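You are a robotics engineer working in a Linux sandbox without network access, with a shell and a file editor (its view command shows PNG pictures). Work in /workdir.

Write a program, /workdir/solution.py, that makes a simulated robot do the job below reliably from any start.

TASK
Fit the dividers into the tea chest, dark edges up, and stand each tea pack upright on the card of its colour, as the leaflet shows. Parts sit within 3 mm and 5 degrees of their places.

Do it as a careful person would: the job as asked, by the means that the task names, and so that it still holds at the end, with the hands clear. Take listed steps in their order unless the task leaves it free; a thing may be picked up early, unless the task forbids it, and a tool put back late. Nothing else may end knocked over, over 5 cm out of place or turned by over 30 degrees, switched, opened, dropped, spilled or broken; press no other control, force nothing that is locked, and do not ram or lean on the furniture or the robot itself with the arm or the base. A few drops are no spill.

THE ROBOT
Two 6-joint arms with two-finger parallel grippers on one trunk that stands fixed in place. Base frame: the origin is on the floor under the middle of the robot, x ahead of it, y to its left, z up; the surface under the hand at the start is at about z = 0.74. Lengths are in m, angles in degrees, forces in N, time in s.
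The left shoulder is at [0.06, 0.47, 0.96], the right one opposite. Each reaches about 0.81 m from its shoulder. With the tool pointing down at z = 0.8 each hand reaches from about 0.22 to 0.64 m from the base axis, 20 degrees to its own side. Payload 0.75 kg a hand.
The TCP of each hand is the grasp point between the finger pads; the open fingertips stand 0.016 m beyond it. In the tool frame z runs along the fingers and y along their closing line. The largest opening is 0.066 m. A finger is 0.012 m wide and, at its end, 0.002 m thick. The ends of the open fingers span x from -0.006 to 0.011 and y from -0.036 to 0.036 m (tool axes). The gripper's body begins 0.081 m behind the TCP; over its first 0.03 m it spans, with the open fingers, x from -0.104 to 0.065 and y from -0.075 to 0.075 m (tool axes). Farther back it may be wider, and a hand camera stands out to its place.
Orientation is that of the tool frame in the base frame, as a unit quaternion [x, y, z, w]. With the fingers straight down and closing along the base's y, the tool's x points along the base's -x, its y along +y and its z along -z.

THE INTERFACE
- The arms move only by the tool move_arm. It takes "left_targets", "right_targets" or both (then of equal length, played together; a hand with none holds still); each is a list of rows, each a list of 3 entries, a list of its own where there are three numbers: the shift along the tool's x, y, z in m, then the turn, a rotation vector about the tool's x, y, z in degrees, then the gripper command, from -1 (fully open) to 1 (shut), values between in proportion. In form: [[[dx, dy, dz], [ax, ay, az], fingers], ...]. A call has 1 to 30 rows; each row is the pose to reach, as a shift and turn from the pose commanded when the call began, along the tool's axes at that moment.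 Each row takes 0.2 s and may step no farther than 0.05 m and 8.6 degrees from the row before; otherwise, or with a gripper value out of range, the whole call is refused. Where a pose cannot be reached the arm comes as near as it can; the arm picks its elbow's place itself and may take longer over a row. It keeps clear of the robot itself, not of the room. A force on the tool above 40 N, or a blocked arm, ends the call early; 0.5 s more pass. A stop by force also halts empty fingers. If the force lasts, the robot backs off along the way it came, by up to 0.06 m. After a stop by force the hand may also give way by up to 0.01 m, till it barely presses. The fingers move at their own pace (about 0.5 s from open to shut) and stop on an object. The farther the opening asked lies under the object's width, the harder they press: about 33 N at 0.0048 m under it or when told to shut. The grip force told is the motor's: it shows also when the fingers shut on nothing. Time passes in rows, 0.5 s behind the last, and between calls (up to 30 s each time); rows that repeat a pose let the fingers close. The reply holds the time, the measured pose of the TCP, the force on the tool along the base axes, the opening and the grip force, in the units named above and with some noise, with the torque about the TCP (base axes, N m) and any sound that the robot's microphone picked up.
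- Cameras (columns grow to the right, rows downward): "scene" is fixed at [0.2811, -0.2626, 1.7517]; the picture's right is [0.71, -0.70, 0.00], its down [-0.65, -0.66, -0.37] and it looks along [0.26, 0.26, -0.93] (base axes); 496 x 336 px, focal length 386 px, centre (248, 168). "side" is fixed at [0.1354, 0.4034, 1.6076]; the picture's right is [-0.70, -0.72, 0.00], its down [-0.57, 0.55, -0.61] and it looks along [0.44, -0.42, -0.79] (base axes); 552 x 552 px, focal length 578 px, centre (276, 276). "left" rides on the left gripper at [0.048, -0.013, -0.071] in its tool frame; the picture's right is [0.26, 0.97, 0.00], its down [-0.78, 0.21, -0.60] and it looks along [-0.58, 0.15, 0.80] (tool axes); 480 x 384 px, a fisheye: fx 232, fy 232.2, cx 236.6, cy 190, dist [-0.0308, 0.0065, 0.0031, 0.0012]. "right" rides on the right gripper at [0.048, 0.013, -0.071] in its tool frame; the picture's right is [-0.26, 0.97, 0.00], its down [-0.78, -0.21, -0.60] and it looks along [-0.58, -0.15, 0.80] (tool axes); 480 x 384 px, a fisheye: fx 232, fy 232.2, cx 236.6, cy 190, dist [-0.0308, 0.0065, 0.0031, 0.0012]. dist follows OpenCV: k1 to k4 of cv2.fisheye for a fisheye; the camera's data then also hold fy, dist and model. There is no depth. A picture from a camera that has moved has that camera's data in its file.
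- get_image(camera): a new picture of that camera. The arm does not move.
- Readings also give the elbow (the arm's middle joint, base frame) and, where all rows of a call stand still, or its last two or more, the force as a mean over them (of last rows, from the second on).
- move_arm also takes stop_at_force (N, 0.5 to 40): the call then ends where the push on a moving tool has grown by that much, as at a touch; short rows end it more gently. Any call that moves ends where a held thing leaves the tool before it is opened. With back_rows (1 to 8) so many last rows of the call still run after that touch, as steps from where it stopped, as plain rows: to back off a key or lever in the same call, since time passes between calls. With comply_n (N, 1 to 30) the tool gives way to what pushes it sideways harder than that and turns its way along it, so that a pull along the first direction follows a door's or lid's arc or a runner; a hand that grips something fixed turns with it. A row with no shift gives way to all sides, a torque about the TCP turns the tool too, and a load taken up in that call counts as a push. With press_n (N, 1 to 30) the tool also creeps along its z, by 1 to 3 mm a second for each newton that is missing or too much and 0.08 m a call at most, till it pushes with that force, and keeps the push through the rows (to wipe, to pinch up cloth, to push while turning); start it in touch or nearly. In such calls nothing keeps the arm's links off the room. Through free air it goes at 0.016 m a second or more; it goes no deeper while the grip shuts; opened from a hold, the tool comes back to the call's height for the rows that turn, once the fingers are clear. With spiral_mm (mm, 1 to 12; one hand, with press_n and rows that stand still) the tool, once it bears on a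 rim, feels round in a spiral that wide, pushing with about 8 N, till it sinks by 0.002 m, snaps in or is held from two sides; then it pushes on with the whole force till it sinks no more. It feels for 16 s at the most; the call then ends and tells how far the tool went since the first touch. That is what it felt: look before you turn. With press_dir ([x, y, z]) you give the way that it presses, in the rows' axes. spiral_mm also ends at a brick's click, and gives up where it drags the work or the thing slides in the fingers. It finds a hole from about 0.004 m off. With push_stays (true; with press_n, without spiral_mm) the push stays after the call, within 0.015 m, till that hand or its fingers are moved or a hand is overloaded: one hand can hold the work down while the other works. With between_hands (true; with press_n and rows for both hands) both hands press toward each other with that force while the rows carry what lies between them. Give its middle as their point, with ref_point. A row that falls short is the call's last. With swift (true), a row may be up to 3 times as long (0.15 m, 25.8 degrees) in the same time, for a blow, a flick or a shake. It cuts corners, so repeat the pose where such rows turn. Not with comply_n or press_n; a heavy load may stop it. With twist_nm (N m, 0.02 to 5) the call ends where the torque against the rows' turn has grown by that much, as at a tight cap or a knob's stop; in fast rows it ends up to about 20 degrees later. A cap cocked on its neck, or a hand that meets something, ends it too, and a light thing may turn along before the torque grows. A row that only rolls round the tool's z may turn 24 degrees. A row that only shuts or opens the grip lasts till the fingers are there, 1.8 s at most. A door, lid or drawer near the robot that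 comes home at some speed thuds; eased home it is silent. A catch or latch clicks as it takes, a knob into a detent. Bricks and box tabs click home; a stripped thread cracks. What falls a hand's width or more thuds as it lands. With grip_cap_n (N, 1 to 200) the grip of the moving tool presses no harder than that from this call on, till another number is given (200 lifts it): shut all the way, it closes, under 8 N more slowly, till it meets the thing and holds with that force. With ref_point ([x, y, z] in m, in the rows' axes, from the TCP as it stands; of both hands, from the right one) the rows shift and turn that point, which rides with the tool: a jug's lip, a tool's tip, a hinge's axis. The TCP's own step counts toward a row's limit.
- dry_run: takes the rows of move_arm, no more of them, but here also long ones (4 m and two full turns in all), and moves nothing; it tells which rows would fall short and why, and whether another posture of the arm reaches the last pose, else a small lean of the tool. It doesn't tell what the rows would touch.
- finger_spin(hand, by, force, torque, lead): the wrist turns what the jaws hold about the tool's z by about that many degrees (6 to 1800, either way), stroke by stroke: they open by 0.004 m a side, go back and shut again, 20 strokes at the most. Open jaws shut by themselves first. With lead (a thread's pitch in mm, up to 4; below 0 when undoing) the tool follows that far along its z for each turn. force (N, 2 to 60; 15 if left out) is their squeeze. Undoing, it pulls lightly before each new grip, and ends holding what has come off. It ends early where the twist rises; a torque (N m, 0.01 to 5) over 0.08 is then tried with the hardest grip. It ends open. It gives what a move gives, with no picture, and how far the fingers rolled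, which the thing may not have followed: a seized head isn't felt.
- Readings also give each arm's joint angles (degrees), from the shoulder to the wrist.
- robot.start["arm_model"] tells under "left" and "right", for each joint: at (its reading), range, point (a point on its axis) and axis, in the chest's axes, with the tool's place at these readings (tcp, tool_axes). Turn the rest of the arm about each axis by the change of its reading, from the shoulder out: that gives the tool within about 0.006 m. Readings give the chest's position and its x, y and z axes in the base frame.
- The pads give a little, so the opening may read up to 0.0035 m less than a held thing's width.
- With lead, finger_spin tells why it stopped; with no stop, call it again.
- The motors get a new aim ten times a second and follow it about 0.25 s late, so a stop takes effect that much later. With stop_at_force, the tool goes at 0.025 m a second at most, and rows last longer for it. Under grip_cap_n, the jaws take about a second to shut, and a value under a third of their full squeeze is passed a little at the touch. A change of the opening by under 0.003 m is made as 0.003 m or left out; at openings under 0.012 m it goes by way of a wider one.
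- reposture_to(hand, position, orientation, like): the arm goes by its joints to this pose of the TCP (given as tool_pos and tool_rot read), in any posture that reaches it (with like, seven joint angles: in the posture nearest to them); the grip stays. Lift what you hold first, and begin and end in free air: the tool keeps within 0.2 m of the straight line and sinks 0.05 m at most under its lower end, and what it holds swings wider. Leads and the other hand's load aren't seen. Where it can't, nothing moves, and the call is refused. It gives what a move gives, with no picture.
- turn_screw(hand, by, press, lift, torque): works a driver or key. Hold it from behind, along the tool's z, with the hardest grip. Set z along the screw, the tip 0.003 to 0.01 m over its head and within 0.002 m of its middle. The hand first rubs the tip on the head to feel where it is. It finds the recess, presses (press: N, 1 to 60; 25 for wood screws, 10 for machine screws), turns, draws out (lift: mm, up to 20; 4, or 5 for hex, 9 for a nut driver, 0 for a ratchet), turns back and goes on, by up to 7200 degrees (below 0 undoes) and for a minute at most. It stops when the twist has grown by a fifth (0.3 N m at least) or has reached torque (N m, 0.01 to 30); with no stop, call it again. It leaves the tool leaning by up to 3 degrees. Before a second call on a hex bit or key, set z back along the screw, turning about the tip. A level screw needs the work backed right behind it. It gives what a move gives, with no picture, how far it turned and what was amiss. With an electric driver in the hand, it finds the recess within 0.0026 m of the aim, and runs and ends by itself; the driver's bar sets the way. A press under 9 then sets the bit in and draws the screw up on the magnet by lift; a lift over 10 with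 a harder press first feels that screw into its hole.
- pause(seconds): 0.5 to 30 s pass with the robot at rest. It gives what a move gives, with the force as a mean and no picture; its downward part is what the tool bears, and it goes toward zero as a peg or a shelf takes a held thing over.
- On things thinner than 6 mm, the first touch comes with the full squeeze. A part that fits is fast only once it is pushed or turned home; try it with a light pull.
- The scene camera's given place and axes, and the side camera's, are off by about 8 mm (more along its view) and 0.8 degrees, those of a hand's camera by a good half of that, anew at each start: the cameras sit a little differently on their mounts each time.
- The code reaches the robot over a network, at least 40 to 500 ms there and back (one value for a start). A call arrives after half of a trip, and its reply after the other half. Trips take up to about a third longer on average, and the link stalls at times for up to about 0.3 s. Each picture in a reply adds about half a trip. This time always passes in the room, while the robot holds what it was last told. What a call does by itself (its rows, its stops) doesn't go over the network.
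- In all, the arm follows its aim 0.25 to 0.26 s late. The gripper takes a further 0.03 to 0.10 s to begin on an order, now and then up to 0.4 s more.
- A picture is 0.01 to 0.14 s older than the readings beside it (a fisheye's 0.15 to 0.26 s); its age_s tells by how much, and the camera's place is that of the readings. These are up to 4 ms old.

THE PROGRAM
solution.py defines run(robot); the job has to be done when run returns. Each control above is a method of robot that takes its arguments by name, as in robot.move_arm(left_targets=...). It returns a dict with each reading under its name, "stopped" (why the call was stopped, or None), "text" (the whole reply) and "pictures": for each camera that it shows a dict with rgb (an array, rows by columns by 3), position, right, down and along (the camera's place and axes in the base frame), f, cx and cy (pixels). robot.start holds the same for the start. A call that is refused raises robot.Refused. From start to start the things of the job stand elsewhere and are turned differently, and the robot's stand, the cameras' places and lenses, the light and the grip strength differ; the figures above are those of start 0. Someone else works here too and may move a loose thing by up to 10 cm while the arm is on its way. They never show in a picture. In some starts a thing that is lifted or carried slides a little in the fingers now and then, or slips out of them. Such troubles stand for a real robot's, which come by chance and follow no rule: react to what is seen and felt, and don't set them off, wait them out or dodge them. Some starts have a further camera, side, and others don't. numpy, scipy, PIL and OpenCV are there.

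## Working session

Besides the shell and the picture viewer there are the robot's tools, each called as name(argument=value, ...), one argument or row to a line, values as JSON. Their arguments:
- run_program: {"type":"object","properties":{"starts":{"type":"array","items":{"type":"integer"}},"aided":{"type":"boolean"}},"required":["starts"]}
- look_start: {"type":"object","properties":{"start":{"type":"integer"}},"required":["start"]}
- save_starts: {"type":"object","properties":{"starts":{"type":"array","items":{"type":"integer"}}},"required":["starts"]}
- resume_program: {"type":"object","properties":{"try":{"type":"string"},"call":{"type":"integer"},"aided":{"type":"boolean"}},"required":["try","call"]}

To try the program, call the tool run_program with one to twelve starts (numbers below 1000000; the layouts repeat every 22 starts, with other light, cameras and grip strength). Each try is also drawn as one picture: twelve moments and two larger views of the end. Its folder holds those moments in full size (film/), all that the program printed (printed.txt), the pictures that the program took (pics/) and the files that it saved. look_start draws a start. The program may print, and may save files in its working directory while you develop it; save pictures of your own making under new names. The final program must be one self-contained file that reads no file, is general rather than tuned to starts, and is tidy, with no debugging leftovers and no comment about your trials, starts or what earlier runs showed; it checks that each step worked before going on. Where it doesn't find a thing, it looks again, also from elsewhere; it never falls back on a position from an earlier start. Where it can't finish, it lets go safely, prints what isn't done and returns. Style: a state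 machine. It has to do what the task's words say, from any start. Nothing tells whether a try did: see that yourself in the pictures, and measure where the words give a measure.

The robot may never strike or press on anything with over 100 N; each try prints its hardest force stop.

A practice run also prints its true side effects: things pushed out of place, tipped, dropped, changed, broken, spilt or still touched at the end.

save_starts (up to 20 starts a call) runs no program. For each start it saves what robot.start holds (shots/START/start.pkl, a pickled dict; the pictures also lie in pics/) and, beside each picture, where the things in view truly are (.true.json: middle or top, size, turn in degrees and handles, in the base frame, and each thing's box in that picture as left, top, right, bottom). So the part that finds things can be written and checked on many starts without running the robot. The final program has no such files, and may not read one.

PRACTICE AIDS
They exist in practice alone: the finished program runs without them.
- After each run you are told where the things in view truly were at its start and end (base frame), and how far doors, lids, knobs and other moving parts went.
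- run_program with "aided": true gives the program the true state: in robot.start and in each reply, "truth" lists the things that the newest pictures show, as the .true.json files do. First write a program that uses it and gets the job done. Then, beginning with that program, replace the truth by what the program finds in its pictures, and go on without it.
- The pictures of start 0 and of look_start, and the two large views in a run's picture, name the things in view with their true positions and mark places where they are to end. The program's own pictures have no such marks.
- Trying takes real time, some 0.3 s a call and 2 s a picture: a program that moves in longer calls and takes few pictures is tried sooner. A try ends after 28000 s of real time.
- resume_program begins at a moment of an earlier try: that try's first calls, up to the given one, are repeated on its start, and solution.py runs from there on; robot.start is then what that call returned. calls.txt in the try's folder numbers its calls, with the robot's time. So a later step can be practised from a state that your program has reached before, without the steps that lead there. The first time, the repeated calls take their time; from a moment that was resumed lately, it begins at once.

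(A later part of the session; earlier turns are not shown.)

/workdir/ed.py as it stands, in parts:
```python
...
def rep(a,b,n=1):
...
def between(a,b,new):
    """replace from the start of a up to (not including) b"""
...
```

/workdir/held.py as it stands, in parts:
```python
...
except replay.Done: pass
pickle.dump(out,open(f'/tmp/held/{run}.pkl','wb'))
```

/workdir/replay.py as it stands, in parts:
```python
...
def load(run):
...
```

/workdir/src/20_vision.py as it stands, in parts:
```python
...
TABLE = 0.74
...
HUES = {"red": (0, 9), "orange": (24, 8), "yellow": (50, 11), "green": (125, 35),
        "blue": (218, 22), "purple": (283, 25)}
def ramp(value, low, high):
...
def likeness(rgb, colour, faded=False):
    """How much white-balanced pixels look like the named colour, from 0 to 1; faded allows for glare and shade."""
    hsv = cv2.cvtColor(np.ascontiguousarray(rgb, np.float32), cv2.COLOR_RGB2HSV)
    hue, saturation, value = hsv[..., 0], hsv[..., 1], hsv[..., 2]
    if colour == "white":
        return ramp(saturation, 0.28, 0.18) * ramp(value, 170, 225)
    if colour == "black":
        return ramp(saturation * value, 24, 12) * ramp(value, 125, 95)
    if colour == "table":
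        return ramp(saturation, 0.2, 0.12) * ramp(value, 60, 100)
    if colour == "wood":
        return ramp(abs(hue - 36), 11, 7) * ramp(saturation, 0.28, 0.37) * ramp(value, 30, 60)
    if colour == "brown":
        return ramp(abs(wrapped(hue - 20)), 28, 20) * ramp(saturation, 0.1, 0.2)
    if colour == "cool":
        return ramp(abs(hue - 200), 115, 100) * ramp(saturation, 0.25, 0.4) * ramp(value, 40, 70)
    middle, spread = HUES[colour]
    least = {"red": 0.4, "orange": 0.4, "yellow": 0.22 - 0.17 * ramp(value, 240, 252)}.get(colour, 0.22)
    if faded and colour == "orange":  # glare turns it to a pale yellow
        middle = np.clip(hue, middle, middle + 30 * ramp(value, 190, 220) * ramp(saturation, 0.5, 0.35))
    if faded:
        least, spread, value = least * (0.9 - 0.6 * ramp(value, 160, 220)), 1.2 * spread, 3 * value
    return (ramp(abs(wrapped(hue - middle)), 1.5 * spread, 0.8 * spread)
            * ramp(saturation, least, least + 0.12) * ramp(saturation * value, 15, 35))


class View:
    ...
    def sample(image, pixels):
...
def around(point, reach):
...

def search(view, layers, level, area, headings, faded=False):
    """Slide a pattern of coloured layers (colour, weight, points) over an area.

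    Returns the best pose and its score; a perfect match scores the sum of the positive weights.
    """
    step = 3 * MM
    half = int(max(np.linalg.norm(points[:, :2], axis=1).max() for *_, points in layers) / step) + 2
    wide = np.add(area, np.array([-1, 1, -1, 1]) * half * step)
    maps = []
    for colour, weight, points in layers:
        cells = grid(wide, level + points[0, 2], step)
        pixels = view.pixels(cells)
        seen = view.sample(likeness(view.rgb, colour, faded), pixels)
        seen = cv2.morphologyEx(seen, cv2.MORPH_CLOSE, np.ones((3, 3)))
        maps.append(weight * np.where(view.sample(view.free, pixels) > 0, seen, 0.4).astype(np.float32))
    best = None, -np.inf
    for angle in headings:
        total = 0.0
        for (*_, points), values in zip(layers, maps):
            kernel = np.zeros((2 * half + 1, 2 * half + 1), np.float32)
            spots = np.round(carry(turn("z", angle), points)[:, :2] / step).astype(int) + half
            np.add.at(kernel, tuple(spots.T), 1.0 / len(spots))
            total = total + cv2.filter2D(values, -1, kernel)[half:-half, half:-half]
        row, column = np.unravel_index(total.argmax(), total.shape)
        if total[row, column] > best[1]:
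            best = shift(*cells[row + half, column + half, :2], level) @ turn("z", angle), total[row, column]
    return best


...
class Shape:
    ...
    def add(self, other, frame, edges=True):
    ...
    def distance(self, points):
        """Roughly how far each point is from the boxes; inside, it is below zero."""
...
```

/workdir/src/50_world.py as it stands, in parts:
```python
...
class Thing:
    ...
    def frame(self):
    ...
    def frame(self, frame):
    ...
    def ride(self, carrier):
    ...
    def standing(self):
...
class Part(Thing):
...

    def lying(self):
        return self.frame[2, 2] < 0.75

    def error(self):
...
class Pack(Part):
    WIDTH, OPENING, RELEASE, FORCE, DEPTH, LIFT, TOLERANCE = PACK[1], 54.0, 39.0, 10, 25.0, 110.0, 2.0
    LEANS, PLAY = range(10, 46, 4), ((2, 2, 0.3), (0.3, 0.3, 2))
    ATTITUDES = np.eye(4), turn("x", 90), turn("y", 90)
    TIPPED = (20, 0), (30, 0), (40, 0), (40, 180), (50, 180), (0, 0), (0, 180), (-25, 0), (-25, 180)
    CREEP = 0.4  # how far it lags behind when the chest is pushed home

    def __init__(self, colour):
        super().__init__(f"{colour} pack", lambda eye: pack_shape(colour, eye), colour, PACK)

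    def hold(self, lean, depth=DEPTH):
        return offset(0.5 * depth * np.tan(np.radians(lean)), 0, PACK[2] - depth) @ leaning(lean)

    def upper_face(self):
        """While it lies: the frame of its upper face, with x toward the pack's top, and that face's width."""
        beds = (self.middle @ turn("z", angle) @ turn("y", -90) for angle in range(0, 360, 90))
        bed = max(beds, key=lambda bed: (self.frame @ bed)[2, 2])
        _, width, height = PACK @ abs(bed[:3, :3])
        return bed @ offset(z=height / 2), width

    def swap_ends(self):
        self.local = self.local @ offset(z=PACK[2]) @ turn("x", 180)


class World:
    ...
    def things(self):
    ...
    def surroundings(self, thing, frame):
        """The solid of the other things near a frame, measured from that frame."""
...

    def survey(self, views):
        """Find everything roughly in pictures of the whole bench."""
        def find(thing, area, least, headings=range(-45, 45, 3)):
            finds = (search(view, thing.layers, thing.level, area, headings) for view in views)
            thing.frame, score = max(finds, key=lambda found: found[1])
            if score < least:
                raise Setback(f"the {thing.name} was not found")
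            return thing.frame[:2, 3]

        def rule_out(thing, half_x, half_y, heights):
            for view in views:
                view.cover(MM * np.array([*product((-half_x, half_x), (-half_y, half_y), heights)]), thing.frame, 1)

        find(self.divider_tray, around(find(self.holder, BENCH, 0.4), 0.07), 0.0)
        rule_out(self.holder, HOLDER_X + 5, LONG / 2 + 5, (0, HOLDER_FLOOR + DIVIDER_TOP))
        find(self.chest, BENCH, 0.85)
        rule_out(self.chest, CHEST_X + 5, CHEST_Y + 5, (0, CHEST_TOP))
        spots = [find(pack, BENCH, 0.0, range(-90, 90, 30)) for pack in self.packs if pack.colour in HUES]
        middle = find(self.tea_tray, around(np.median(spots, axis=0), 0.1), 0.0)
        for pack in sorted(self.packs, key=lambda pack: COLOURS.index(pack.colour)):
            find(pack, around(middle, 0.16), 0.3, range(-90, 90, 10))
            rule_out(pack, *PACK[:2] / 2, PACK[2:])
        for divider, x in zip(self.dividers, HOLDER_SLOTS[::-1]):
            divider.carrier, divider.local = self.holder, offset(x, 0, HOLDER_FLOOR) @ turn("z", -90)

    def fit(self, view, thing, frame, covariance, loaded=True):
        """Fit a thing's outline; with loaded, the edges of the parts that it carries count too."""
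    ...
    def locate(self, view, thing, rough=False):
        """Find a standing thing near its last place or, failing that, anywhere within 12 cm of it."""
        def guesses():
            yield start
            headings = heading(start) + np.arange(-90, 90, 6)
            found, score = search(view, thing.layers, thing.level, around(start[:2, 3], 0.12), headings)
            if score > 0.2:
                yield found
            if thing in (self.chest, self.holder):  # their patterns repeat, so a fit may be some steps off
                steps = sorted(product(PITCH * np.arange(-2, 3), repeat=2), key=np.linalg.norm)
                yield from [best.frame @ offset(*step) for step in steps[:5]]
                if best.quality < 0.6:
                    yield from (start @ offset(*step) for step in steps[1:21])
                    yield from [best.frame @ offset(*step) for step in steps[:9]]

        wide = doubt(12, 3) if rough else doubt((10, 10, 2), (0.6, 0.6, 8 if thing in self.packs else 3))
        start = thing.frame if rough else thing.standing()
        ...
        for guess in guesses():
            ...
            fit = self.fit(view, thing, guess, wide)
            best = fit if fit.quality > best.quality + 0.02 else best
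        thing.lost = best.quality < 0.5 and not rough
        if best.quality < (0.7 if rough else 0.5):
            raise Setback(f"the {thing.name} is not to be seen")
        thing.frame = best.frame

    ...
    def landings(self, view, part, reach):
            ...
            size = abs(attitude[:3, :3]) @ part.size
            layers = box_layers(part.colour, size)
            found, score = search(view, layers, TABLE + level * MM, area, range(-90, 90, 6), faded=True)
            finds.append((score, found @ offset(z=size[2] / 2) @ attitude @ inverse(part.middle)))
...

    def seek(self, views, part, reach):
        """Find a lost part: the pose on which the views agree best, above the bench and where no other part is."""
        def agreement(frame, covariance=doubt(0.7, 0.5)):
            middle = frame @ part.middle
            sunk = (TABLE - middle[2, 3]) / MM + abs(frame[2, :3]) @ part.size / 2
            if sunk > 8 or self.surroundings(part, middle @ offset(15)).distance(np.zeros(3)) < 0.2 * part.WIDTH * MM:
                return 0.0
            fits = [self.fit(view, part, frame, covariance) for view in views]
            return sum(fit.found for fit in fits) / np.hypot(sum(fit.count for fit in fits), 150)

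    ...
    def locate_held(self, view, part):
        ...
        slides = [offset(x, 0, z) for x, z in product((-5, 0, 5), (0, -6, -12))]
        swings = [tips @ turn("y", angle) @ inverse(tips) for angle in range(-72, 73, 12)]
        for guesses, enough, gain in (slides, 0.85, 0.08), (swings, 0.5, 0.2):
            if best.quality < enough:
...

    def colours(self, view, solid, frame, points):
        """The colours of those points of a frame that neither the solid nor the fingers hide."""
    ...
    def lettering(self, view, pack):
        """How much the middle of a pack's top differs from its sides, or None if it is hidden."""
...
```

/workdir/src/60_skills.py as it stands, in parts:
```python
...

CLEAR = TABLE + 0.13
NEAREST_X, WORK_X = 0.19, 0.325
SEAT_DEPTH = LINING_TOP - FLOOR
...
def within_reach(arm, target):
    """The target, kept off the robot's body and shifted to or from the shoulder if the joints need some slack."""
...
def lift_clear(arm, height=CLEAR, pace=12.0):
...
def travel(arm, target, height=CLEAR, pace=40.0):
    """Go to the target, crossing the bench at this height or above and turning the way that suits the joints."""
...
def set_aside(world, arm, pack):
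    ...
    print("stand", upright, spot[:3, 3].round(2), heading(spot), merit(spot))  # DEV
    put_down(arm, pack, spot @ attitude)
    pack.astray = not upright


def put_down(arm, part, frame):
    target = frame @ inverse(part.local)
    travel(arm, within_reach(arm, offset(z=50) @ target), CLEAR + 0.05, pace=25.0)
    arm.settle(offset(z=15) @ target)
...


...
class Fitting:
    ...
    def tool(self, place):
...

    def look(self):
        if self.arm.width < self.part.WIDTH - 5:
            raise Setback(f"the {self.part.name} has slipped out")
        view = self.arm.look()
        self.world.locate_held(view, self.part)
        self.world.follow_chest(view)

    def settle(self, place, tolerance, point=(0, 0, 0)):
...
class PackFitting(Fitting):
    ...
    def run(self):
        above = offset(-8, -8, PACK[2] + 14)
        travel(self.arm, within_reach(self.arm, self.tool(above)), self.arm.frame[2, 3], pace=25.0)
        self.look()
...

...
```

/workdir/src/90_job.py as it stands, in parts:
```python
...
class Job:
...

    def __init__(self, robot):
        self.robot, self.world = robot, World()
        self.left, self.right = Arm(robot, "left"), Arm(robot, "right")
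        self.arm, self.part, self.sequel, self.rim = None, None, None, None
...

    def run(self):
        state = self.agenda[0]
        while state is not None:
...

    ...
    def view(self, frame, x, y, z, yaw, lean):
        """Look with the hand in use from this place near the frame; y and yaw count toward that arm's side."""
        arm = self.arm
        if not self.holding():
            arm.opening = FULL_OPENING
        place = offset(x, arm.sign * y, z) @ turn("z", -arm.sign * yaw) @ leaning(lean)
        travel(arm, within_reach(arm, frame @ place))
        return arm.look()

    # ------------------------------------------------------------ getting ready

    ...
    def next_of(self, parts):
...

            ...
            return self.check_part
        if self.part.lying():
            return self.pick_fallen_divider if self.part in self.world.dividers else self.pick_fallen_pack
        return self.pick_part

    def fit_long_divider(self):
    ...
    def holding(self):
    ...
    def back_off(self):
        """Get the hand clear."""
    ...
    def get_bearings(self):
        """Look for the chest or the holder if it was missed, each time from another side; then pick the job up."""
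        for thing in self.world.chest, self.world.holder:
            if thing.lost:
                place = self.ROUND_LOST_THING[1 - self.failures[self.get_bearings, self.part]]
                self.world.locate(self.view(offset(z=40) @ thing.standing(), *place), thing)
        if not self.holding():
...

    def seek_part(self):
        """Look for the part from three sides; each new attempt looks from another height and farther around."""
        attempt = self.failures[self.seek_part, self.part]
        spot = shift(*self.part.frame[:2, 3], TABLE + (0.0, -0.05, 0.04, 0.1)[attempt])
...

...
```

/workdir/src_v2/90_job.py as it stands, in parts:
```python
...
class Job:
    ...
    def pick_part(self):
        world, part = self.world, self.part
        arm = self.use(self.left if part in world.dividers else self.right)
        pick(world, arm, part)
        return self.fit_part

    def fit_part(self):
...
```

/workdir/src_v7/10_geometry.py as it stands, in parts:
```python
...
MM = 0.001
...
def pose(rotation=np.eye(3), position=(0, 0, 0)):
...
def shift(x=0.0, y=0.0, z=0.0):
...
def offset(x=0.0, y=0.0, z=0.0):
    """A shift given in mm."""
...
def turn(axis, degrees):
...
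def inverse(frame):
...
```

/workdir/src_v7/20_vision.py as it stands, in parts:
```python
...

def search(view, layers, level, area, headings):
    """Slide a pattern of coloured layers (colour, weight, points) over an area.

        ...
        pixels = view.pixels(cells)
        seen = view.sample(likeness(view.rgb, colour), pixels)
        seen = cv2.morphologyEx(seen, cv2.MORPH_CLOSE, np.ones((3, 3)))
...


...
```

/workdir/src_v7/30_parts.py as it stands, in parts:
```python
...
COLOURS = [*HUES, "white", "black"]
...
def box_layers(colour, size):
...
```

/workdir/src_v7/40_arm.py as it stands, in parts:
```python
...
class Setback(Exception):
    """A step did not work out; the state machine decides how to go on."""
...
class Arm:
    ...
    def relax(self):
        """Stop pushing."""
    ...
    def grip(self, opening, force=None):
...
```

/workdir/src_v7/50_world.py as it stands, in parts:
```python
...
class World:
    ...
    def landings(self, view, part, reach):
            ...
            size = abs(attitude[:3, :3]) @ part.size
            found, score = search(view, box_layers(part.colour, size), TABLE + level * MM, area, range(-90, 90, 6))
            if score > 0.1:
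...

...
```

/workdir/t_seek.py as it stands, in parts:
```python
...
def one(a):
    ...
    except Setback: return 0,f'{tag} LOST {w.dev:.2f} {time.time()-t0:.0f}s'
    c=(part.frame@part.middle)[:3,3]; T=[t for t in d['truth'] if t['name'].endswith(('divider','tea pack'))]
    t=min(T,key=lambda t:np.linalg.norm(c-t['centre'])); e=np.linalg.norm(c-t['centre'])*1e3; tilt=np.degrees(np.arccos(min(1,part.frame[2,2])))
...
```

```bash
cd /workdir && mkdir -p /tmp/held && cat > helds.py <<'E'
"""collect odd held-part cases: helds.py RUN"""
import sys,pickle,replay,lib
from lib import np
run=sys.argv[1]; ns,rob=replay.load(run); ns['print']=lambda *a:None; out=[]
f=ns['World'].locate_held; first={}
def g(w,view,part):
    T=[t for t in rob.log[rob.i][2].get('truth',[]) if t['name']==part.name.replace('pack','tea pack')]
    if T:
        t=T[0]; c=(part.frame@part.middle)[:3,3]; tilt=np.degrees(np.arccos(min(1,part.frame[2,2])))
        if abs(c[2]-t['centre'][2])>.011 or abs(tilt-t['tilt'])>8:
            out.append(dict(run=run,i=rob.i,name=part.name,k=w.things().index(part),frames=[t.frame for t in w.things()],order=[p.colour for p in w.packs],tool=part.carrier.frame,view={**view.__dict__,'rgb':view.rgb.astype(np.float16)},truth=t))
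    f(w,view,part)
ns['World'].locate_held=g
try: ns['run'](rob)
except replay.Done: pass
pickle.dump(out,open(f'/tmp/held/{run}.pkl','wb'))
E
L=$(grep -l -E "SLID [a-z]+ pack \[[^]]*-(1[1-9]|2[0-9])\.[0-9]? *\]" runs/0[234]*/trace.txt | cut -d/ -f2 | tr '\n' ' '); echo $L; time (echo $L 046_start0 046_start1 046_start2 046_start3 047_start4 | tr ' ' '\n' | sort -u | OMP_NUM_THREADS=1 OPENBLAS_NUM_THREADS=1 xargs -P2 -n1 python3 helds.py)
```

```text
021_start29 025_start40 034_start65 042_start106 042_start98 043_start114 043_start116 045_start133 045_start134 045_start70 046_start0 046_start2 047_start4
Still running in the background as job /tmp/bash_jobs.1000/f7d96b3d3756 (pid 16840).Traceback (most recent call last):
  File "/workdir/helds.py", line 14, in <module>
    try: ns['run'](rob)
         ~~~~~~~~~^^^^^
  File "/workdir/runs/021_start29/solution.py", line 1502, in run
    Job(robot).run()
    ~~~~~~~~~~~~~~^^
  File "/workdir/runs/021_start29/solution.py", line 1261, in run
    state = state()
  File "/workdir/runs/021_start29/solution.py", line 1396, in fit_part
    fitting.run()
    ~~~~~~~~~~~^^
  File "/workdir/runs/021_start29/solution.py", line 1157, in run
    self.look()
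    ~~~~~~~~~^^
  File "/workdir/runs/021_start29/solution.py", line 1113, in look
    self.world.locate_held(view, self.part)
    ~~~~~~~~~~~~~~~~~~~~~~^^^^^^^^^^^^^^^^^
  File "/workdir/helds.py", line 9, in g
    t=T[0]; c=(part.frame@part.middle)[:3,3]; tilt=np.degrees(np.arccos(min(1,part.frame[2,2])))
                          ^^^^^^^^^^^
AttributeError: 'Divider' object has no attribute 'middle'
```

```bash
cd /workdir && python3 -c "
import pickle
print([(d['i'],d['name']) for d in pickle.load(open('/tmp/seek/047_start2.pkl','rb'))])"
```

```text
[(278, 'yellow pack'), (337, 'orange pack'), (346, 'orange pack'), (355, 'orange pack'), (364, 'orange pack'), (425, 'white pack')]
```

```bash
cd /workdir && python3 sk.py 047-2:337 047-2:355
```

```text
047-2:337 orange pack [ 0.6  -0.42  0.74] ([0.605, -0.311, 0.785], 0)
047-2:355 orange pack [ 0.6  -0.42  0.74] ([0.605, -0.311, 0.785], 0)
```

View /workdir/v/m.png

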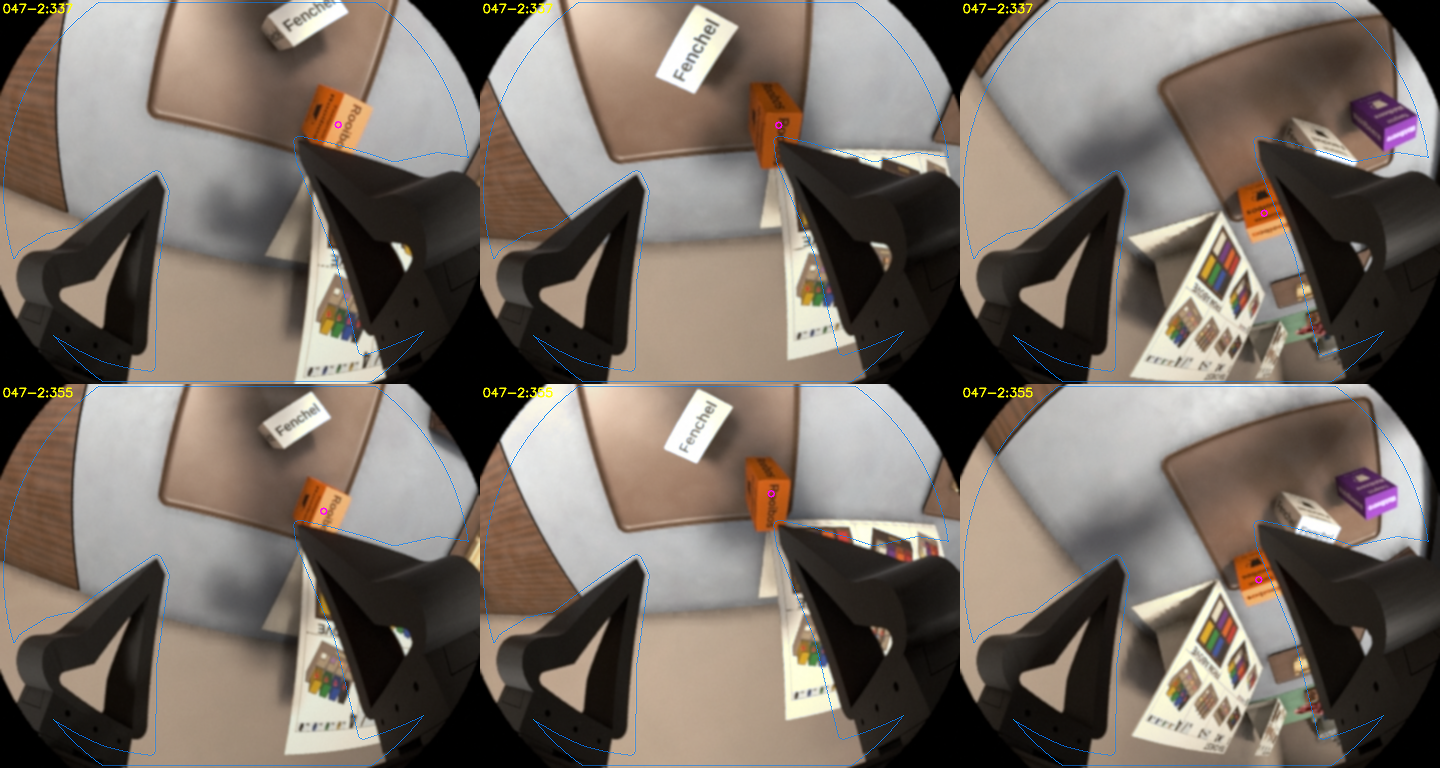

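```bash
cd /workdir && cat > /tmp/p.py <<'E'
from ed import *
rep('''    if faded and colour == "orange":  # glare turns it to a pale yellow
        middle = np.clip(hue, middle, middle + 30 * ramp(value, 190, 220) * ramp(saturation, 0.5, 0.35))
''','')
rep('headings, faded=False):','headings):')
rep('view.sample(likeness(view.rgb, colour, faded), pixels)','view.sample(likeness(view.rgb, colour), pixels)')
rep('''    middle, spread = HUES[colour]
''','''    if colour == "lit orange":  # glare turns it to a pale yellow
        pale = ramp(abs(hue - 47), 20, 15) * ramp(abs(saturation - 0.35), 0.23, 0.15) * ramp(value, 190, 220)
        return np.maximum(pale, likeness(rgb, "orange"))
    middle, spread = HUES[colour]
''')
rep('''            layers = box_layers(part.colour, size)
''','''            layers = box_layers("lit orange" if part.colour == "orange" else part.colour, size)
''')
rep(', range(-90, 90, 6), faded=True)',', range(-90, 90, 6))')
E
python3 - < /tmp/p.py; python3 t_seek.py 024-7:{376,385,394} 046-0:{362,404,413,422,452} 046-1:{253,431,440} 046-2:{281,299} 047-2:{337,346,355,364,425}
```

```text
15 good of 18
   024-7:376 yellow pack 0.83 err 10 tilt 90/90 yellow 7s
   024-7:385 yellow pack 0.83 err 10 tilt 90/90 yellow 7s
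   024-7:394 yellow pack 0.77 err 11 tilt 90/90 yellow 20s
X  046-0:362 orange pack LOST 0.59 19s
   046-0:404 orange pack 0.79 err 5 tilt 90/90 orange 21s
   046-0:413 orange pack 0.82 err 5 tilt 90/90 orange 6s
   046-0:422 orange pack 0.89 err 6 tilt 90/90 orange 8s
   046-0:452 orange pack 0.81 err 7 tilt 90/90 orange 14s
   046-1:253 green pack 0.87 err 5 tilt 1/0 green  7s
   046-1:431 orange pack 0.80 err 2 tilt 80/101 orange 7s
   046-1:440 orange pack 0.85 err 2 tilt 79/101 orange 5s
   046-2:281 yellow pack 0.88 err 9 tilt 1/0 yellow 6s
   046-2:299 yellow pack 0.89 err 9 tilt 1/0 yellow 8s
   047-2:337 orange pack 0.85 err 11 tilt 1/0 orange 7s
X  047-2:346 orange pack LOST 0.48 18s
X  047-2:355 orange pack LOST 0.54 18s
   047-2:364 orange pack 0.78 err 11 tilt 2/0 orange 25s
   047-2:425 white pack 0.86 err 11 tilt 1/0 white  6s
```

```bash
cd /workdir && sed -i "s/\[:4\]\],1)/[:4] if 'order' in d],1)/" t_held3.py && python3 t_held3.py
```

```text
025_start40 222 green pack     believed dz   20 tilt   0 -> dz    0 tilt   2 q 0.88 n 131 | true 2  0.6s
034_start65 249 green pack     believed dz   23 tilt   0 -> dz   -2 tilt   4 q 0.91 n 132 | true 4  0.6s
042_start106 170 black pack     believed dz   11 tilt   1 -> dz    0 tilt   1 q 0.85 n 130 | true 1  0.5s
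042_start98 252 green pack     believed dz   17 tilt   0 -> dz   -1 tilt   6 q 0.86 n 124 | true 6  0.6s
043_start114 365 white pack     believed dz   14 tilt   0 -> dz   -1 tilt   0 q 0.89 n 134 | true 0  0.7s
043_start116 223 blue pack      believed dz   22 tilt   0 -> dz   -1 tilt   1 q 0.86 n 136 | true 1  0.6s
045_start133 293 green pack     believed dz   15 tilt   0 -> dz   -1 tilt   1 q 0.86 n 134 | true 0  0.6s
045_start134 299 yellow pack    believed dz   18 tilt   0 -> dz   -2 tilt   1 q 0.90 n 120 | true 2  0.6s
045_start134 394 purple pack    believed dz   15 tilt   1 -> dz   -2 tilt   2 q 0.86 n 117 | true 2  0.6s
046_start0 315 orange pack    believed dz   -4 tilt   0 -> dz   -1 tilt  35 q 0.74 n 128 | true 35  1.1s
046_start0 323 orange pack    believed dz  -17 tilt   1 -> dz    2 tilt  54 q 0.63 n 115 | true 56  1.1s
046_start0 325 orange pack    believed dz  -17 tilt   1 -> dz  -17 tilt   1 q 0.41 n 80 | true 63  1.0s
046_start0 330 orange pack    believed dz  -16 tilt   1 -> dz   -5 tilt  20 q 0.58 n 39 | true 70  1.0s
046_start1 373 orange pack    believed dz   -6 tilt   0 -> dz   -1 tilt  37 q 0.67 n 53 | true 37  1.2s
046_start1 377 orange pack    believed dz   -6 tilt   0 -> dz   -1 tilt  38 q 0.69 n 52 | true 37  1.3s
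046_start1 379 orange pack    believed dz   -2 tilt   0 -> dz   -1 tilt  41 q 0.71 n 52 | true 42  1.1s
046_start1 385 orange pack    believed dz   -6 tilt   1 -> dz   -7 tilt  17 q 0.60 n 116 | true 70  0.6s
046_start2 197 black pack     believed dz   11 tilt   0 -> dz   -2 tilt   2 q 0.80 n 122 | true 1  0.6s
046_start2 409 purple pack    believed dz  -37 tilt   1 -> LOST | true 7  1.2s
046_start2 414 purple pack    believed dz  -27 tilt   1 -> dz  -27 tilt   3 q 0.38 n 118 | true 6  1.3s
046_start2 416 purple pack    believed dz  -26 tilt   1 -> dz  -22 tilt   1 q 0.41 n 112 | true 6  1.2s
046_start3 328 orange pack    believed dz   -2 tilt   1 -> dz   -0 tilt  38 q 0.78 n 126 | true 38  1.2s
046_start3 332 orange pack    believed dz   -1 tilt   0 -> dz    1 tilt  39 q 0.82 n 128 | true 39  1.1s
046_start3 336 orange pack    believed dz   -1 tilt   0 -> dz   -0 tilt  38 q 0.75 n 129 | true 39  1.2s
046_start3 340 orange pack    believed dz   -1 tilt   0 -> dz    1 tilt  39 q 0.79 n 128 | true 39  1.2s
047_start4 335 orange pack    believed dz    3 tilt   1 -> dz    7 tilt  83 q 0.74 n 116 | true 65  1.1s
047_start4 340 orange pack    believed dz    7 tilt   0 -> dz   -7 tilt   3 q 0.69 n 126 | true 39  0.6s
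047_start4 366 orange pack    believed dz    5 tilt   2 -> dz  -10 tilt   2 q 0.77 n 133 | true 90  0.6s
047_start4 371 orange pack    believed dz  -14 tilt   1 -> dz  -13 tilt  12 q 0.78 n 134 | true 102  0.6s
```

```bash
cd /workdir && cat > /tmp/p.py <<'E'
from ed import *
rep('''        swings = [tips @ turn("y", angle) @ inverse(tips) for angle in range(-72, 73, 12)]
''','''        swings = [tips @ turn("y", angle) @ inverse(tips) @ offset(z=z) for angle in range(-72, 73, 12) for z in (0, -16)]
''')
rep('(swings, 0.5, 0.2)','(swings, 0.65, 0.15)')
E
python3 - < /tmp/p.py; python3 t_held3.py | tail -20; cat t_held2.py; ls /tmp/held | wc -l
```

```text
046_start0 315 orange pack    believed dz   -4 tilt   0 -> dz   -1 tilt  35 q 0.74 n 128 | true 35  1.7s
046_start0 323 orange pack    believed dz  -17 tilt   1 -> dz    2 tilt  54 q 0.63 n 115 | true 56  1.8s
046_start0 325 orange pack    believed dz  -17 tilt   1 -> dz  -17 tilt   1 q 0.41 n 80 | true 63  1.5s
046_start0 330 orange pack    believed dz  -16 tilt   1 -> dz    1 tilt  63 q 0.59 n 76 | true 70  1.7s
046_start1 373 orange pack    believed dz   -6 tilt   0 -> dz   -1 tilt  37 q 0.67 n 53 | true 37  2.0s
046_start1 377 orange pack    believed dz   -6 tilt   0 -> dz   -1 tilt  38 q 0.69 n 52 | true 37  1.9s
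046_start1 379 orange pack    believed dz   -2 tilt   0 -> dz   -1 tilt  41 q 0.71 n 52 | true 42  1.9s
046_start1 385 orange pack    believed dz   -6 tilt   1 -> dz   -1 tilt  70 q 0.87 n 116 | true 70  2.0s
046_start2 197 black pack     believed dz   11 tilt   0 -> dz   -2 tilt   2 q 0.80 n 122 | true 1  0.6s
046_start2 409 purple pack    believed dz  -37 tilt   1 -> LOST | true 7  1.9s
046_start2 414 purple pack    believed dz  -27 tilt   1 -> dz  -27 tilt   3 q 0.38 n 118 | true 6  2.1s
046_start2 416 purple pack    believed dz  -26 tilt   1 -> dz  -22 tilt   1 q 0.41 n 112 | true 6  2.0s
046_start3 328 orange pack    believed dz   -2 tilt   1 -> dz   -0 tilt  38 q 0.78 n 126 | true 38  1.8s
046_start3 332 orange pack    believed dz   -1 tilt   0 -> dz    1 tilt  39 q 0.82 n 128 | true 39  1.8s
046_start3 336 orange pack    believed dz   -1 tilt   0 -> dz   -0 tilt  38 q 0.75 n 129 | true 39  1.8s
046_start3 340 orange pack    believed dz   -1 tilt   0 -> dz    1 tilt  39 q 0.79 n 128 | true 39  1.9s
047_start4 335 orange pack    believed dz    3 tilt   1 -> dz    7 tilt  83 q 0.74 n 116 | true 65  1.9s
047_start4 340 orange pack    believed dz    7 tilt   0 -> dz   -7 tilt   3 q 0.69 n 126 | true 39  0.5s
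047_start4 366 orange pack    believed dz    5 tilt   2 -> dz  -10 tilt   2 q 0.77 n 133 | true 90  0.7s
047_start4 371 orange pack    believed dz  -14 tilt   1 -> dz  -13 tilt  12 q 0.78 n 134 | true 102  0.6s
import os; os.environ['OMP_NUM_THREADS']=os.environ['OPENBLAS_NUM_THREADS']='1'
from lib import *
import glob,types
from multiprocessing import Pool
def one(f):
    R=[]; rng=np.random.default_rng(len(f)+sum(map(ord,f))); state={}; last={}
    for d in pickle.load(open(f,'rb')):
        w=World(); w.packs=[]
        for t,F in zip(w.things(),d['frames']): t.frame=F
        k=d['k']; p=w.things()[k]; p.carrier=types.SimpleNamespace(frame=d['tool']); v=View.__new__(View); v.__dict__=d['view']; v.rgb=v.rgb.astype(np.float32)
        fresh=k not in last or d['i']-last[k]>9; last[k]=d['i']
        if fresh: state[k]=[d['prior'],d['prior']@offset(rng.normal()*3,0,-rng.uniform(1,8)*-1)@turn('y',rng.normal()*3),0]
        state[k][2]+=1
        if state[k][2]>6: continue
        p.local=d['post']; c=(p.frame@p.middle)[:3,3]; C=[t for t in d['truth'] if t['name']=='tea chest']; T=[t for t in d['truth'] if np.linalg.norm(c-t['centre'])<.025 and t['name'].endswith(' divider') and abs(t['size'][0]-p.length*MM)<.003]
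        row=[]
        for j in (0,1):
            p.local=state[k][j]
            try: w.locate_held(v,p)
            except Setback: row.append([np.nan]*3); continue
            state[k][j]=p.local
            if C and T:
                true=np.subtract(T[0]['centre'],C[0]['centre'])+w.chest.frame[:3,3]+(0,0,.0296)
                span=np.diff(T[0]['foot_top_z'])[0]/MM; th=np.degrees(np.arcsin(min(1,span/np.hypot(p.length,46)))-np.arctan2(46,p.length))
                est=np.degrees(np.arcsin((inverse(w.chest.frame)@p.frame)[2,0]))
                row.append([*carry(inverse(p.frame@p.middle),true)[[0,2]]/MM,th-est])
        if C and T: R.append((d['run'],d['i'],np.array(row),k==4,state[k][2]))
    return R
R=sum(Pool(2).map(one,sorted(glob.glob('/tmp/held/02[15]*.pkl')),1),[])
for long in (1,0):
  E=np.array([r[2] for r in R if r[3]==long]); print('long' if long else 'short',len(E))
  for k,n in enumerate(('as run','slid  ')): print(' ',n,'median',np.nanmedian(E[:,k],0).round(1),'rms',np.sqrt(np.nanmean(E[:,k]**2,0)).round(2),'>3:',(abs(E[:,k])>3).sum(0),'>5:',(abs(E[:,k])>5).sum(0),'lost',np.isnan(E[:,k,0]).sum())
pickle.dump(R,open('/tmp/held2.pkl','wb'))
41
```

```bash
cd /workdir && cat > letters.py <<'E'
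import sys,replay,lib
from lib import np
run=sys.argv[1]; ns,rob=replay.load(run); ns['print']=lambda *a:None; out={}
f=ns['World'].find
def g(w,view,part):
    f(w,view,part)
    if part in w.packs and part.carrier is w.chest and view.place[2,3]>.92:
        l=w.lettering(view,part); out.setdefault(part.colour[:3],[]).append('-' if l is None else '%.2f'%l)
ns['World'].find=g
try: ns['run'](rob)
except replay.Done: pass
print(run,' '.join(k+':'+','.join(v[-2:]) for k,v in out.items()))
E
(ls runs | grep "^047\|^045" | OMP_NUM_THREADS=1 OPENBLAS_NUM_THREADS=1 nohup xargs -P2 -n1 python3 letters.py > /tmp/letters.txt 2>&1 &)
cat > /tmp/p.py <<'E'
from ed import *
rep('''        swings = [tips @ turn("y", angle) @ inverse(tips) @ offset(z=z) for angle in range(-72, 73, 12) for z in (0, -16)]
''','''        swings = [tips @ turn("y", angle) @ inverse(tips) @ offset(z=z)
                  for angle, z in product(range(-72, 73, 12), (0, -16))]
''')
rep('CLEAR = TABLE + 0.13\n','CLEAR, HIGH = TABLE + 0.13, TABLE + 0.21  # to cross the bench without a pack, and with one\n')
rep('travel(arm, within_reach(arm, offset(z=50) @ target), CLEAR + 0.05, pace=25.0)','travel(arm, within_reach(arm, offset(z=50) @ target), HIGH, pace=25.0)')
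rep('self.tool(above)), self.arm.frame[2, 3], pace=25.0)','self.tool(above)), HIGH, pace=25.0)')
rep('''    def run(self):
        above = offset(-8, -8''','''    def look(self):
        super().look()
        if self.part.tilt() > self.part.ASKEW:
            raise Setback(f"the {self.part.name} has swung round in the fingers")

    def run(self):
        above = offset(-8, -8''')
rep('''    def lying(self):
        return self.frame[2, 2] < 0.75
''','''    def tilt(self):
        return np.degrees(np.arccos(np.clip(self.frame[2, 2], -1, 1)))

    def lying(self):
        return self.tilt() > 41
''')
rep('''    CREEP = 0.4  #''','''    ASKEW = 25  # the tilt in the fingers from which on it needs a new hold
    CREEP = 0.4  #''')
between('''        if not self.holding():
            return self.agenda[0] if self.part is None''','''    def seek_part(self):''','''        if not self.holding():
            return self.agenda[0] if part is None else self.seek_part
        if part in world.packs and (part.tilt() > part.ASKEW or self.failures[self.fit_part, part] == 2):
            self.sequel = self.stand_pack_up
        return self.sequel

''')
rep('''        for thing in self.world.chest, self.world.holder:
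            if thing.lost:
                place = self.ROUND_LOST_THING[1 - self.failures[self.get_bearings, self.part]]
                self.world.locate(''','''        world, part = self.world, self.part
        for thing in world.chest, world.holder:
            if thing.lost:
                place = self.ROUND_LOST_THING[1 - self.failures[self.get_bearings, part]]
                world.locate(''')
rep('''        if self.part.lying():
            raise Setback(f"the {self.part.name} needs another hold to be stood up")
        return self.pick_part
''','''        raise Setback(f"the {self.part.name} was put down for a new hold")
''')
rep('''    put_down(arm, pack, spot @ attitude)
    pack.astray = not upright
''','''    put_down(arm, pack, spot @ attitude)
''')
rep('''            middle = frame @ part.middle
            sunk = (TABLE - middle[2, 3]) / MM + abs(frame[2, :3]) @ part.size / 2
            if sunk > 8 or self.surroundings(part, middle @ offset(15)).distance(np.zeros(3)) < 0.2 * part.WIDTH * MM:
                return 0.0
''','''            if self.blocked(part, frame):
                return 0.0
''')
rep('''the pose on which the views agree best, above the bench and where no other part is."""''','''the pose on which the views agree best."""''')
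rep('''    def survey(self, views):
''','''    def blocked(self, part, frame):
        """Whether the bench or another thing takes up the space of a part at this pose."""
        middle = frame @ part.middle
        sunk = (TABLE - middle[2, 3]) / MM + abs(frame[2, :3]) @ part.size / 2
        return sunk > 8 or self.surroundings(part, middle @ offset(15)).distance(np.zeros(3)) < 0.2 * part.WIDTH * MM

    def survey(self, views):
''')
rep('''            best = fit if fit.quality > best.quality + 0.02 else best
        thing.lost = best.quality < 0.5 and not rough
        if best.quality < (0.7 if rough else 0.5):
''','''            best = fit if fit.quality > best.quality + 0.02 else best
        thing.lost = best.quality < 0.5 and not rough
        if best.quality < (0.7 if rough else 0.5) or (thing in self.packs and self.blocked(thing, best.frame)):
''')
between('''        """Look for the part from three sides;''','''        views = [self.view(spot''','''        """Look for the part from three sides; each new attempt looks from elsewhere and farther around."""
        attempt = self.failures[self.seek_part, self.part]
        spot = shift(*self.part.frame[:2, 3], TABLE) @ offset(*self.ELSEWHERE[attempt])
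''')
rep('''
    def __init__(self, robot):
        self.robot, self.world''','''    ELSEWHERE = (0, 0, 0), (10, 50, -40), (10, -70, 20), (0, 0, 100)

    def __init__(self, robot):
        self.robot, self.world''')
E
python3 - < /tmp/p.py; awk 'length>120' src/*.py; sed -n '/def back_off/,/def give_up/p' src/90_job.py
```

```text
    def back_off(self):
        """Get the hand clear."""
        arm, part = self.arm, self.part
        if arm is None:
            return self.agenda[0]
        arm.relax()
        if self.holding():
            lift_clear(arm, TABLE + (part.size[2] + 85) * MM)
        else:
            if part is not None and part.carrier is arm:
                part.ride(None)
            arm.grip(max(arm.opening, arm.width + 8))
            lift_clear(arm)
        return self.get_bearings

    def get_bearings(self):
        """Look for the chest or the holder if it was missed, each time from another side; then pick the job up."""
        world, part = self.world, self.part
        for thing in world.chest, world.holder:
            if thing.lost:
                place = self.ROUND_LOST_THING[1 - self.failures[self.get_bearings, part]]
                world.locate(self.view(offset(z=40) @ thing.standing(), *place), thing)
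        if not self.holding():
            return self.agenda[0] if part is None else self.seek_part
        if part in world.packs and (part.tilt() > part.ASKEW or self.failures[self.fit_part, part] == 2):
            self.sequel = self.stand_pack_up
        return self.sequel

    def seek_part(self):
        """Look for the part from three sides; each new attempt looks from elsewhere and farther around."""
        attempt = self.failures[self.seek_part, self.part]
        spot = shift(*self.part.frame[:2, 3], TABLE) @ offset(*self.ELSEWHERE[attempt])
        views = [self.view(spot, *place) for place in self.ROUND_LOST_THING]
        self.world.seek(views, self.part, 0.16 + 0.05 * attempt)
        return self.agenda[0]

    def give_up(self):
```

```bash
cd /workdir && cat > /tmp/p.py <<'E'
from ed import *
between('''    def back_off(self):''','''    def seek_part(self):''','''    def back_off(self):
        """Get the hand clear."""
        arm, part = self.arm, self.part
        if arm is None:
            return self.agenda[0]
        arm.relax()
        if self.holding():
            if part in self.world.packs and (part.tilt() > part.ASKEW or self.failures[self.fit_part, part] == 2):
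                self.sequel = self.stand_pack_up
            lift_clear(arm, TABLE + (part.size[2] + 85) * MM)
        else:
            if part is not None and part.carrier is arm:
                part.ride(None)
            arm.grip(max(arm.opening, arm.width + 8))
            lift_clear(arm)
        return self.get_bearings

    def get_bearings(self):
        """Look for the chest or the holder if it was missed, each time from another side; then pick the job up."""
        place = self.ROUND_LOST_THING[(1 + self.failures[self.get_bearings, self.part]) % 3]
        for thing in self.world.chest, self.world.holder:
            if thing.lost:
                self.world.locate(self.view(offset(z=40) @ thing.standing(), *place), thing)
        if self.holding():
            return self.sequel
        return self.agenda[0] if self.part is None else self.seek_part

''')
E
python3 - < /tmp/p.py; cat first.py; sleep 500; cat /tmp/letters.txt
```

```text
"""collect the rough chest locates of the calibration"""
import sys,replay,pickle,os,glob,numpy as np
out=[]
for run in sorted(os.listdir('runs')):
    if not run.startswith(('019','020','021')): continue
    ns,rob=replay.load(run); L=ns['World'].locate
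    def loc(w,view,thing,rough=False):
        s=thing.frame; L(w,view,thing,rough)
        if rob.i in(10,27) or run.endswith('30'): out.append(dict(run=run,i=rob.i,view={**view.__dict__,'rgb':view.rgb.astype(np.float16)},start=s,end=thing.frame))
        if rob.i>=27: raise replay.Done('')
    ns['World'].locate=loc
    try: ns['run'](rob)
    except replay.Done: pass
pickle.dump(out,open('/tmp/first.pkl','wb'))
045_start124 bla:0.59,0.62 blu:0.31,0.32 gre:0.43,0.43 yel:0.55,0.55 red:0.39,0.40 ora:0.59,0.58 pur:0.37,0.36 whi:0.73,0.73
045_start123 bla:0.64,0.65 blu:0.40,0.38 gre:0.46,0.45 yel:0.41,0.42 red:0.43,0.45 ora:0.40,0.50 pur:0.43,0.43 whi:0.52,0.49
045_start131 blu:0.39,0.39 gre:0.47,0.47 yel:0.47,0.44 red:0.46,0.45 ora:0.42,0.44 pur:0.44,0.44 whi:0.52,0.51
045_start133 bla:0.64,0.64 blu:0.36,0.36 gre:0.48,0.47 yel:0.47,0.47 red:0.45,0.45 ora:0.49,0.49 pur:0.44,0.44 whi:0.57,0.55
045_start134 bla:0.63,0.63 blu:0.40,0.40 gre:0.49,0.48 yel:0.48,0.50 red:0.44,0.45 ora:0.48,0.51 pur:0.44,0.45 whi:0.57,0.56
045_start135 bla:0.63,0.62 blu:0.34,0.37 gre:0.44,0.44 yel:0.56,0.51 red:0.42,0.38 ora:0.61,0.55 pur:0.38,0.39 whi:0.71,0.66
045_start43 blu:0.37,0.36 gre:0.46,0.46 yel:0.50,0.54 red:0.44,0.44 ora:0.50,0.50 pur:0.42,0.43 whi:0.62,0.61
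045_start65 blu:0.38,0.37 gre:0.49,0.48 yel:0.56,0.53 red:0.43,0.44 ora:0.51,0.54 pur:0.44,0.45 whi:0.67,0.65
045_start70 bla:0.62,0.61 blu:0.34,0.35 gre:0.46,0.43 yel:0.50,0.58 red:0.40,0.42 ora:0.58,0.62 pur:0.41,0.39 whi:0.70,0.70
045_start73 bla:0.64 blu:0.37,0.36 gre:0.47,0.45 yel:0.58,0.53 red:0.43,0.44 ora:0.52,0.52 pur:0.43,0.44 whi:0.61,0.64
045_start82 bla:0.63,0.64 blu:0.38,0.36 gre:0.47,0.45 yel:0.47,0.51 red:0.43,0.44 ora:0.46,0.56 pur:0.44,0.40 whi:0.52,0.56
045_start88 bla:0.61,0.62 blu:0.33,0.34 gre:0.42,0.43 yel:0.55,0.49 red:0.41,0.41 ora:0.63,0.63 pur:0.38,0.38 whi:0.66,0.70
047_start0 bla:0.60,0.63 blu:0.33,0.33 gre:0.43,0.42 yel:0.45,0.46 red:0.41,0.40 ora:0.49,0.63 pur:0.38,0.39 whi:0.61,0.58
047_start1 bla:0.62,0.63 blu:0.37,0.35 gre:0.48,0.45 yel:0.48,0.51 red:0.44,0.44 ora:0.48,0.57 pur:0.43,0.43 whi:0.59,0.60
```

```bash
cd /workdir && sleep 200; tail -6 /tmp/letters.txt; mkdir -p /tmp/tint; cat > tints.py <<'E'
import sys,replay,lib,pickle
from lib import np
run=sys.argv[1]; ns,rob=replay.load(run); ns['print']=lambda *a:None; out=[]
P=lib.PACK; pts=np.array([p for p in lib.product(np.linspace(-1,1,9),repeat=3) if (np.abs(p)==1).sum()==1])*P/2*lib.MM+(0,0,P[2]/2*lib.MM)
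f=ns['World'].find
def g(w,view,part):
    f(w,view,part)
    if part in w.packs:
        solid=w.surroundings(part,part.frame).add(part.solid,np.eye(4))
        out.append((run,rob.i,part.colour,part.carrier is w.chest,view.place[2,3]-part.frame[2,3],w.colours(view,solid,part.frame,pts)))
ns['World'].find=g
try: ns['run'](rob)
except replay.Done: pass
pickle.dump(out,open(f'/tmp/tint/{run}.pkl','wb'))
E
(ls runs | grep "^04[35]" | OMP_NUM_THREADS=1 OPENBLAS_NUM_THREADS=1 xargs -P2 -n1 python3 tints.py)
```

```text
047_start1 bla:0.62,0.63 blu:0.37,0.35 gre:0.48,0.45 yel:0.48,0.51 red:0.44,0.44 ora:0.48,0.57 pur:0.43,0.43 whi:0.59,0.60
047_start3 bla:0.62,0.62 blu:0.35,0.36 gre:0.41,0.42 yel:0.59,0.51 red:0.40,0.38 ora:0.61,0.58 pur:0.35,0.36 whi:0.67,0.67
047_start2 bla:0.63,0.64 blu:0.41,0.41 gre:0.49,0.48 yel:0.40,0.42 red:0.45,0.47 ora:0.38,0.45 pur:0.45,0.45 whi:0.47,0.49
047_start4 bla:0.61,0.64 blu:0.35,0.36 gre:0.43,0.43 yel:0.58,0.50 red:0.40,0.41 ora:0.02,0.09 pur:0.39,0.38 whi:0.65,0.72
047_start5 bla:0.62,0.63 blu:0.39,0.37 gre:0.48,0.46 yel:0.51,0.49 red:0.44,0.45 ora:0.48,0.54 pur:0.44,0.44 whi:0.61,0.61
047_start6 bla:0.63,0.64 blu:0.39,0.37 gre:0.48,0.47 yel:0.49,0.48 red:0.46,0.45 ora:0.44,0.50 pur:0.45,0.43 whi:0.53,0.53
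Still running in the background as job /tmp/bash_jobs.1000/bb880e1dfe90 (pid 17227).
```

```bash
cd /workdir && cat > /tmp/p.py <<'E'
from lib import *
import glob
D=[d for f in glob.glob('/tmp/tint/*.pkl') for d in pickle.load(open(f,'rb'))]
print(len(D),min(len(d[5]) for d in D))
for name,sel in (('hover',lambda d:not d[3] and d[4]>.18),('low',lambda d:not d[3] and d[4]<=.18),('chest',lambda d:d[3])):
    print(name,'rows true colour; diag = min own, others = max;', COLOURS)
    for c in COLOURS:
        S=np.array([[likeness([d[5]],k).mean() for k in COLOURS] for d in D if d[2]==c and sel(d)]); i=COLOURS.index(c)
        r=S.max(0); r[i]=S[:,i].min(); print(f'{c:7s}',len(S),r,'argmax ok %.2f'%(S.argmax(1)==i).mean(),'min ratio %.2f'%(S[:,i]/S.max(1)).min())
E
python3 - < /tmp/p.py
```

```text
1019 37
hover rows true colour; diag = min own, others = max; ['red', 'orange', 'yellow', 'green', 'blue', 'purple', 'white', 'black']
red     24 [0.81 0.01 0.   0.   0.   0.   0.05 0.  ] argmax ok 1.00 min ratio 1.00
orange  22 [0.   0.96 0.   0.   0.   0.   0.   0.  ] argmax ok 1.00 min ratio 1.00
yellow  25 [0.   0.   0.73 0.   0.   0.   0.16 0.  ] argmax ok 1.00 min ratio 1.00
green   26 [0.   0.   0.   0.72 0.   0.   0.06 0.05] argmax ok 1.00 min ratio 1.00
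blue    27 [0.   0.   0.   0.   0.66 0.   0.04 0.17] argmax ok 1.00 min ratio 1.00
purple  25 [0.   0.   0.   0.   0.   0.64 0.08 0.08] argmax ok 1.00 min ratio 1.00
white   26 [0.   0.   0.14 0.   0.   0.   0.05 0.19] argmax ok 0.88 min ratio 0.36
black   23 [0.   0.   0.01 0.   0.   0.   0.03 0.76] argmax ok 1.00 min ratio 1.00
low rows true colour; diag = min own, others = max; ['red', 'orange', 'yellow', 'green', 'blue', 'purple', 'white', 'black']
red     48 [0.71 0.05 0.   0.   0.   0.   0.03 0.  ] argmax ok 1.00 min ratio 1.00
orange  50 [0.   0.88 0.02 0.   0.   0.   0.   0.01] argmax ok 1.00 min ratio 1.00
yellow  47 [0.   0.   0.85 0.   0.   0.   0.06 0.03] argmax ok 1.00 min ratio 1.00
green   46 [0.   0.   0.01 0.52 0.   0.   0.04 0.28] argmax ok 1.00 min ratio 1.00
blue    45 [0.02 0.   0.   0.   0.57 0.02 0.03 0.19] argmax ok 1.00 min ratio 1.00
purple  47 [0.   0.   0.   0.   0.   0.46 0.08 0.28] argmax ok 1.00 min ratio 1.00
white   46 [0.   0.01 0.1  0.   0.   0.   0.   0.41] argmax ok 0.52 min ratio 0.00
black   52 [0.   0.   0.01 0.   0.   0.   0.06 0.79] argmax ok 1.00 min ratio 1.00
chest rows true colour; diag = min own, others = max; ['red', 'orange', 'yellow', 'green', 'blue', 'purple', 'white', 'black']
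red     52 [0.68 0.13 0.   0.   0.   0.   0.01 0.02] argmax ok 1.00 min ratio 1.00
orange  56 [0.   0.83 0.   0.   0.   0.   0.   0.08] argmax ok 1.00 min ratio 1.00
yellow  60 [0.   0.03 0.85 0.   0.   0.   0.   0.04] argmax ok 1.00 min ratio 1.00
green   60 [0.   0.   0.04 0.5  0.   0.   0.03 0.24] argmax ok 1.00 min ratio 1.00
blue    60 [0.02 0.   0.   0.   0.44 0.03 0.03 0.41] argmax ok 1.00 min ratio 1.00
purple  56 [0.01 0.07 0.   0.   0.   0.47 0.02 0.32] argmax ok 1.00 min ratio 1.00
white   48 [0.   0.07 0.05 0.   0.   0.   0.01 0.39] argmax ok 0.27 min ratio 0.01
black   48 [0.07 0.05 0.   0.   0.   0.   0.03 0.75] argmax ok 1.00 min ratio 1.00
```

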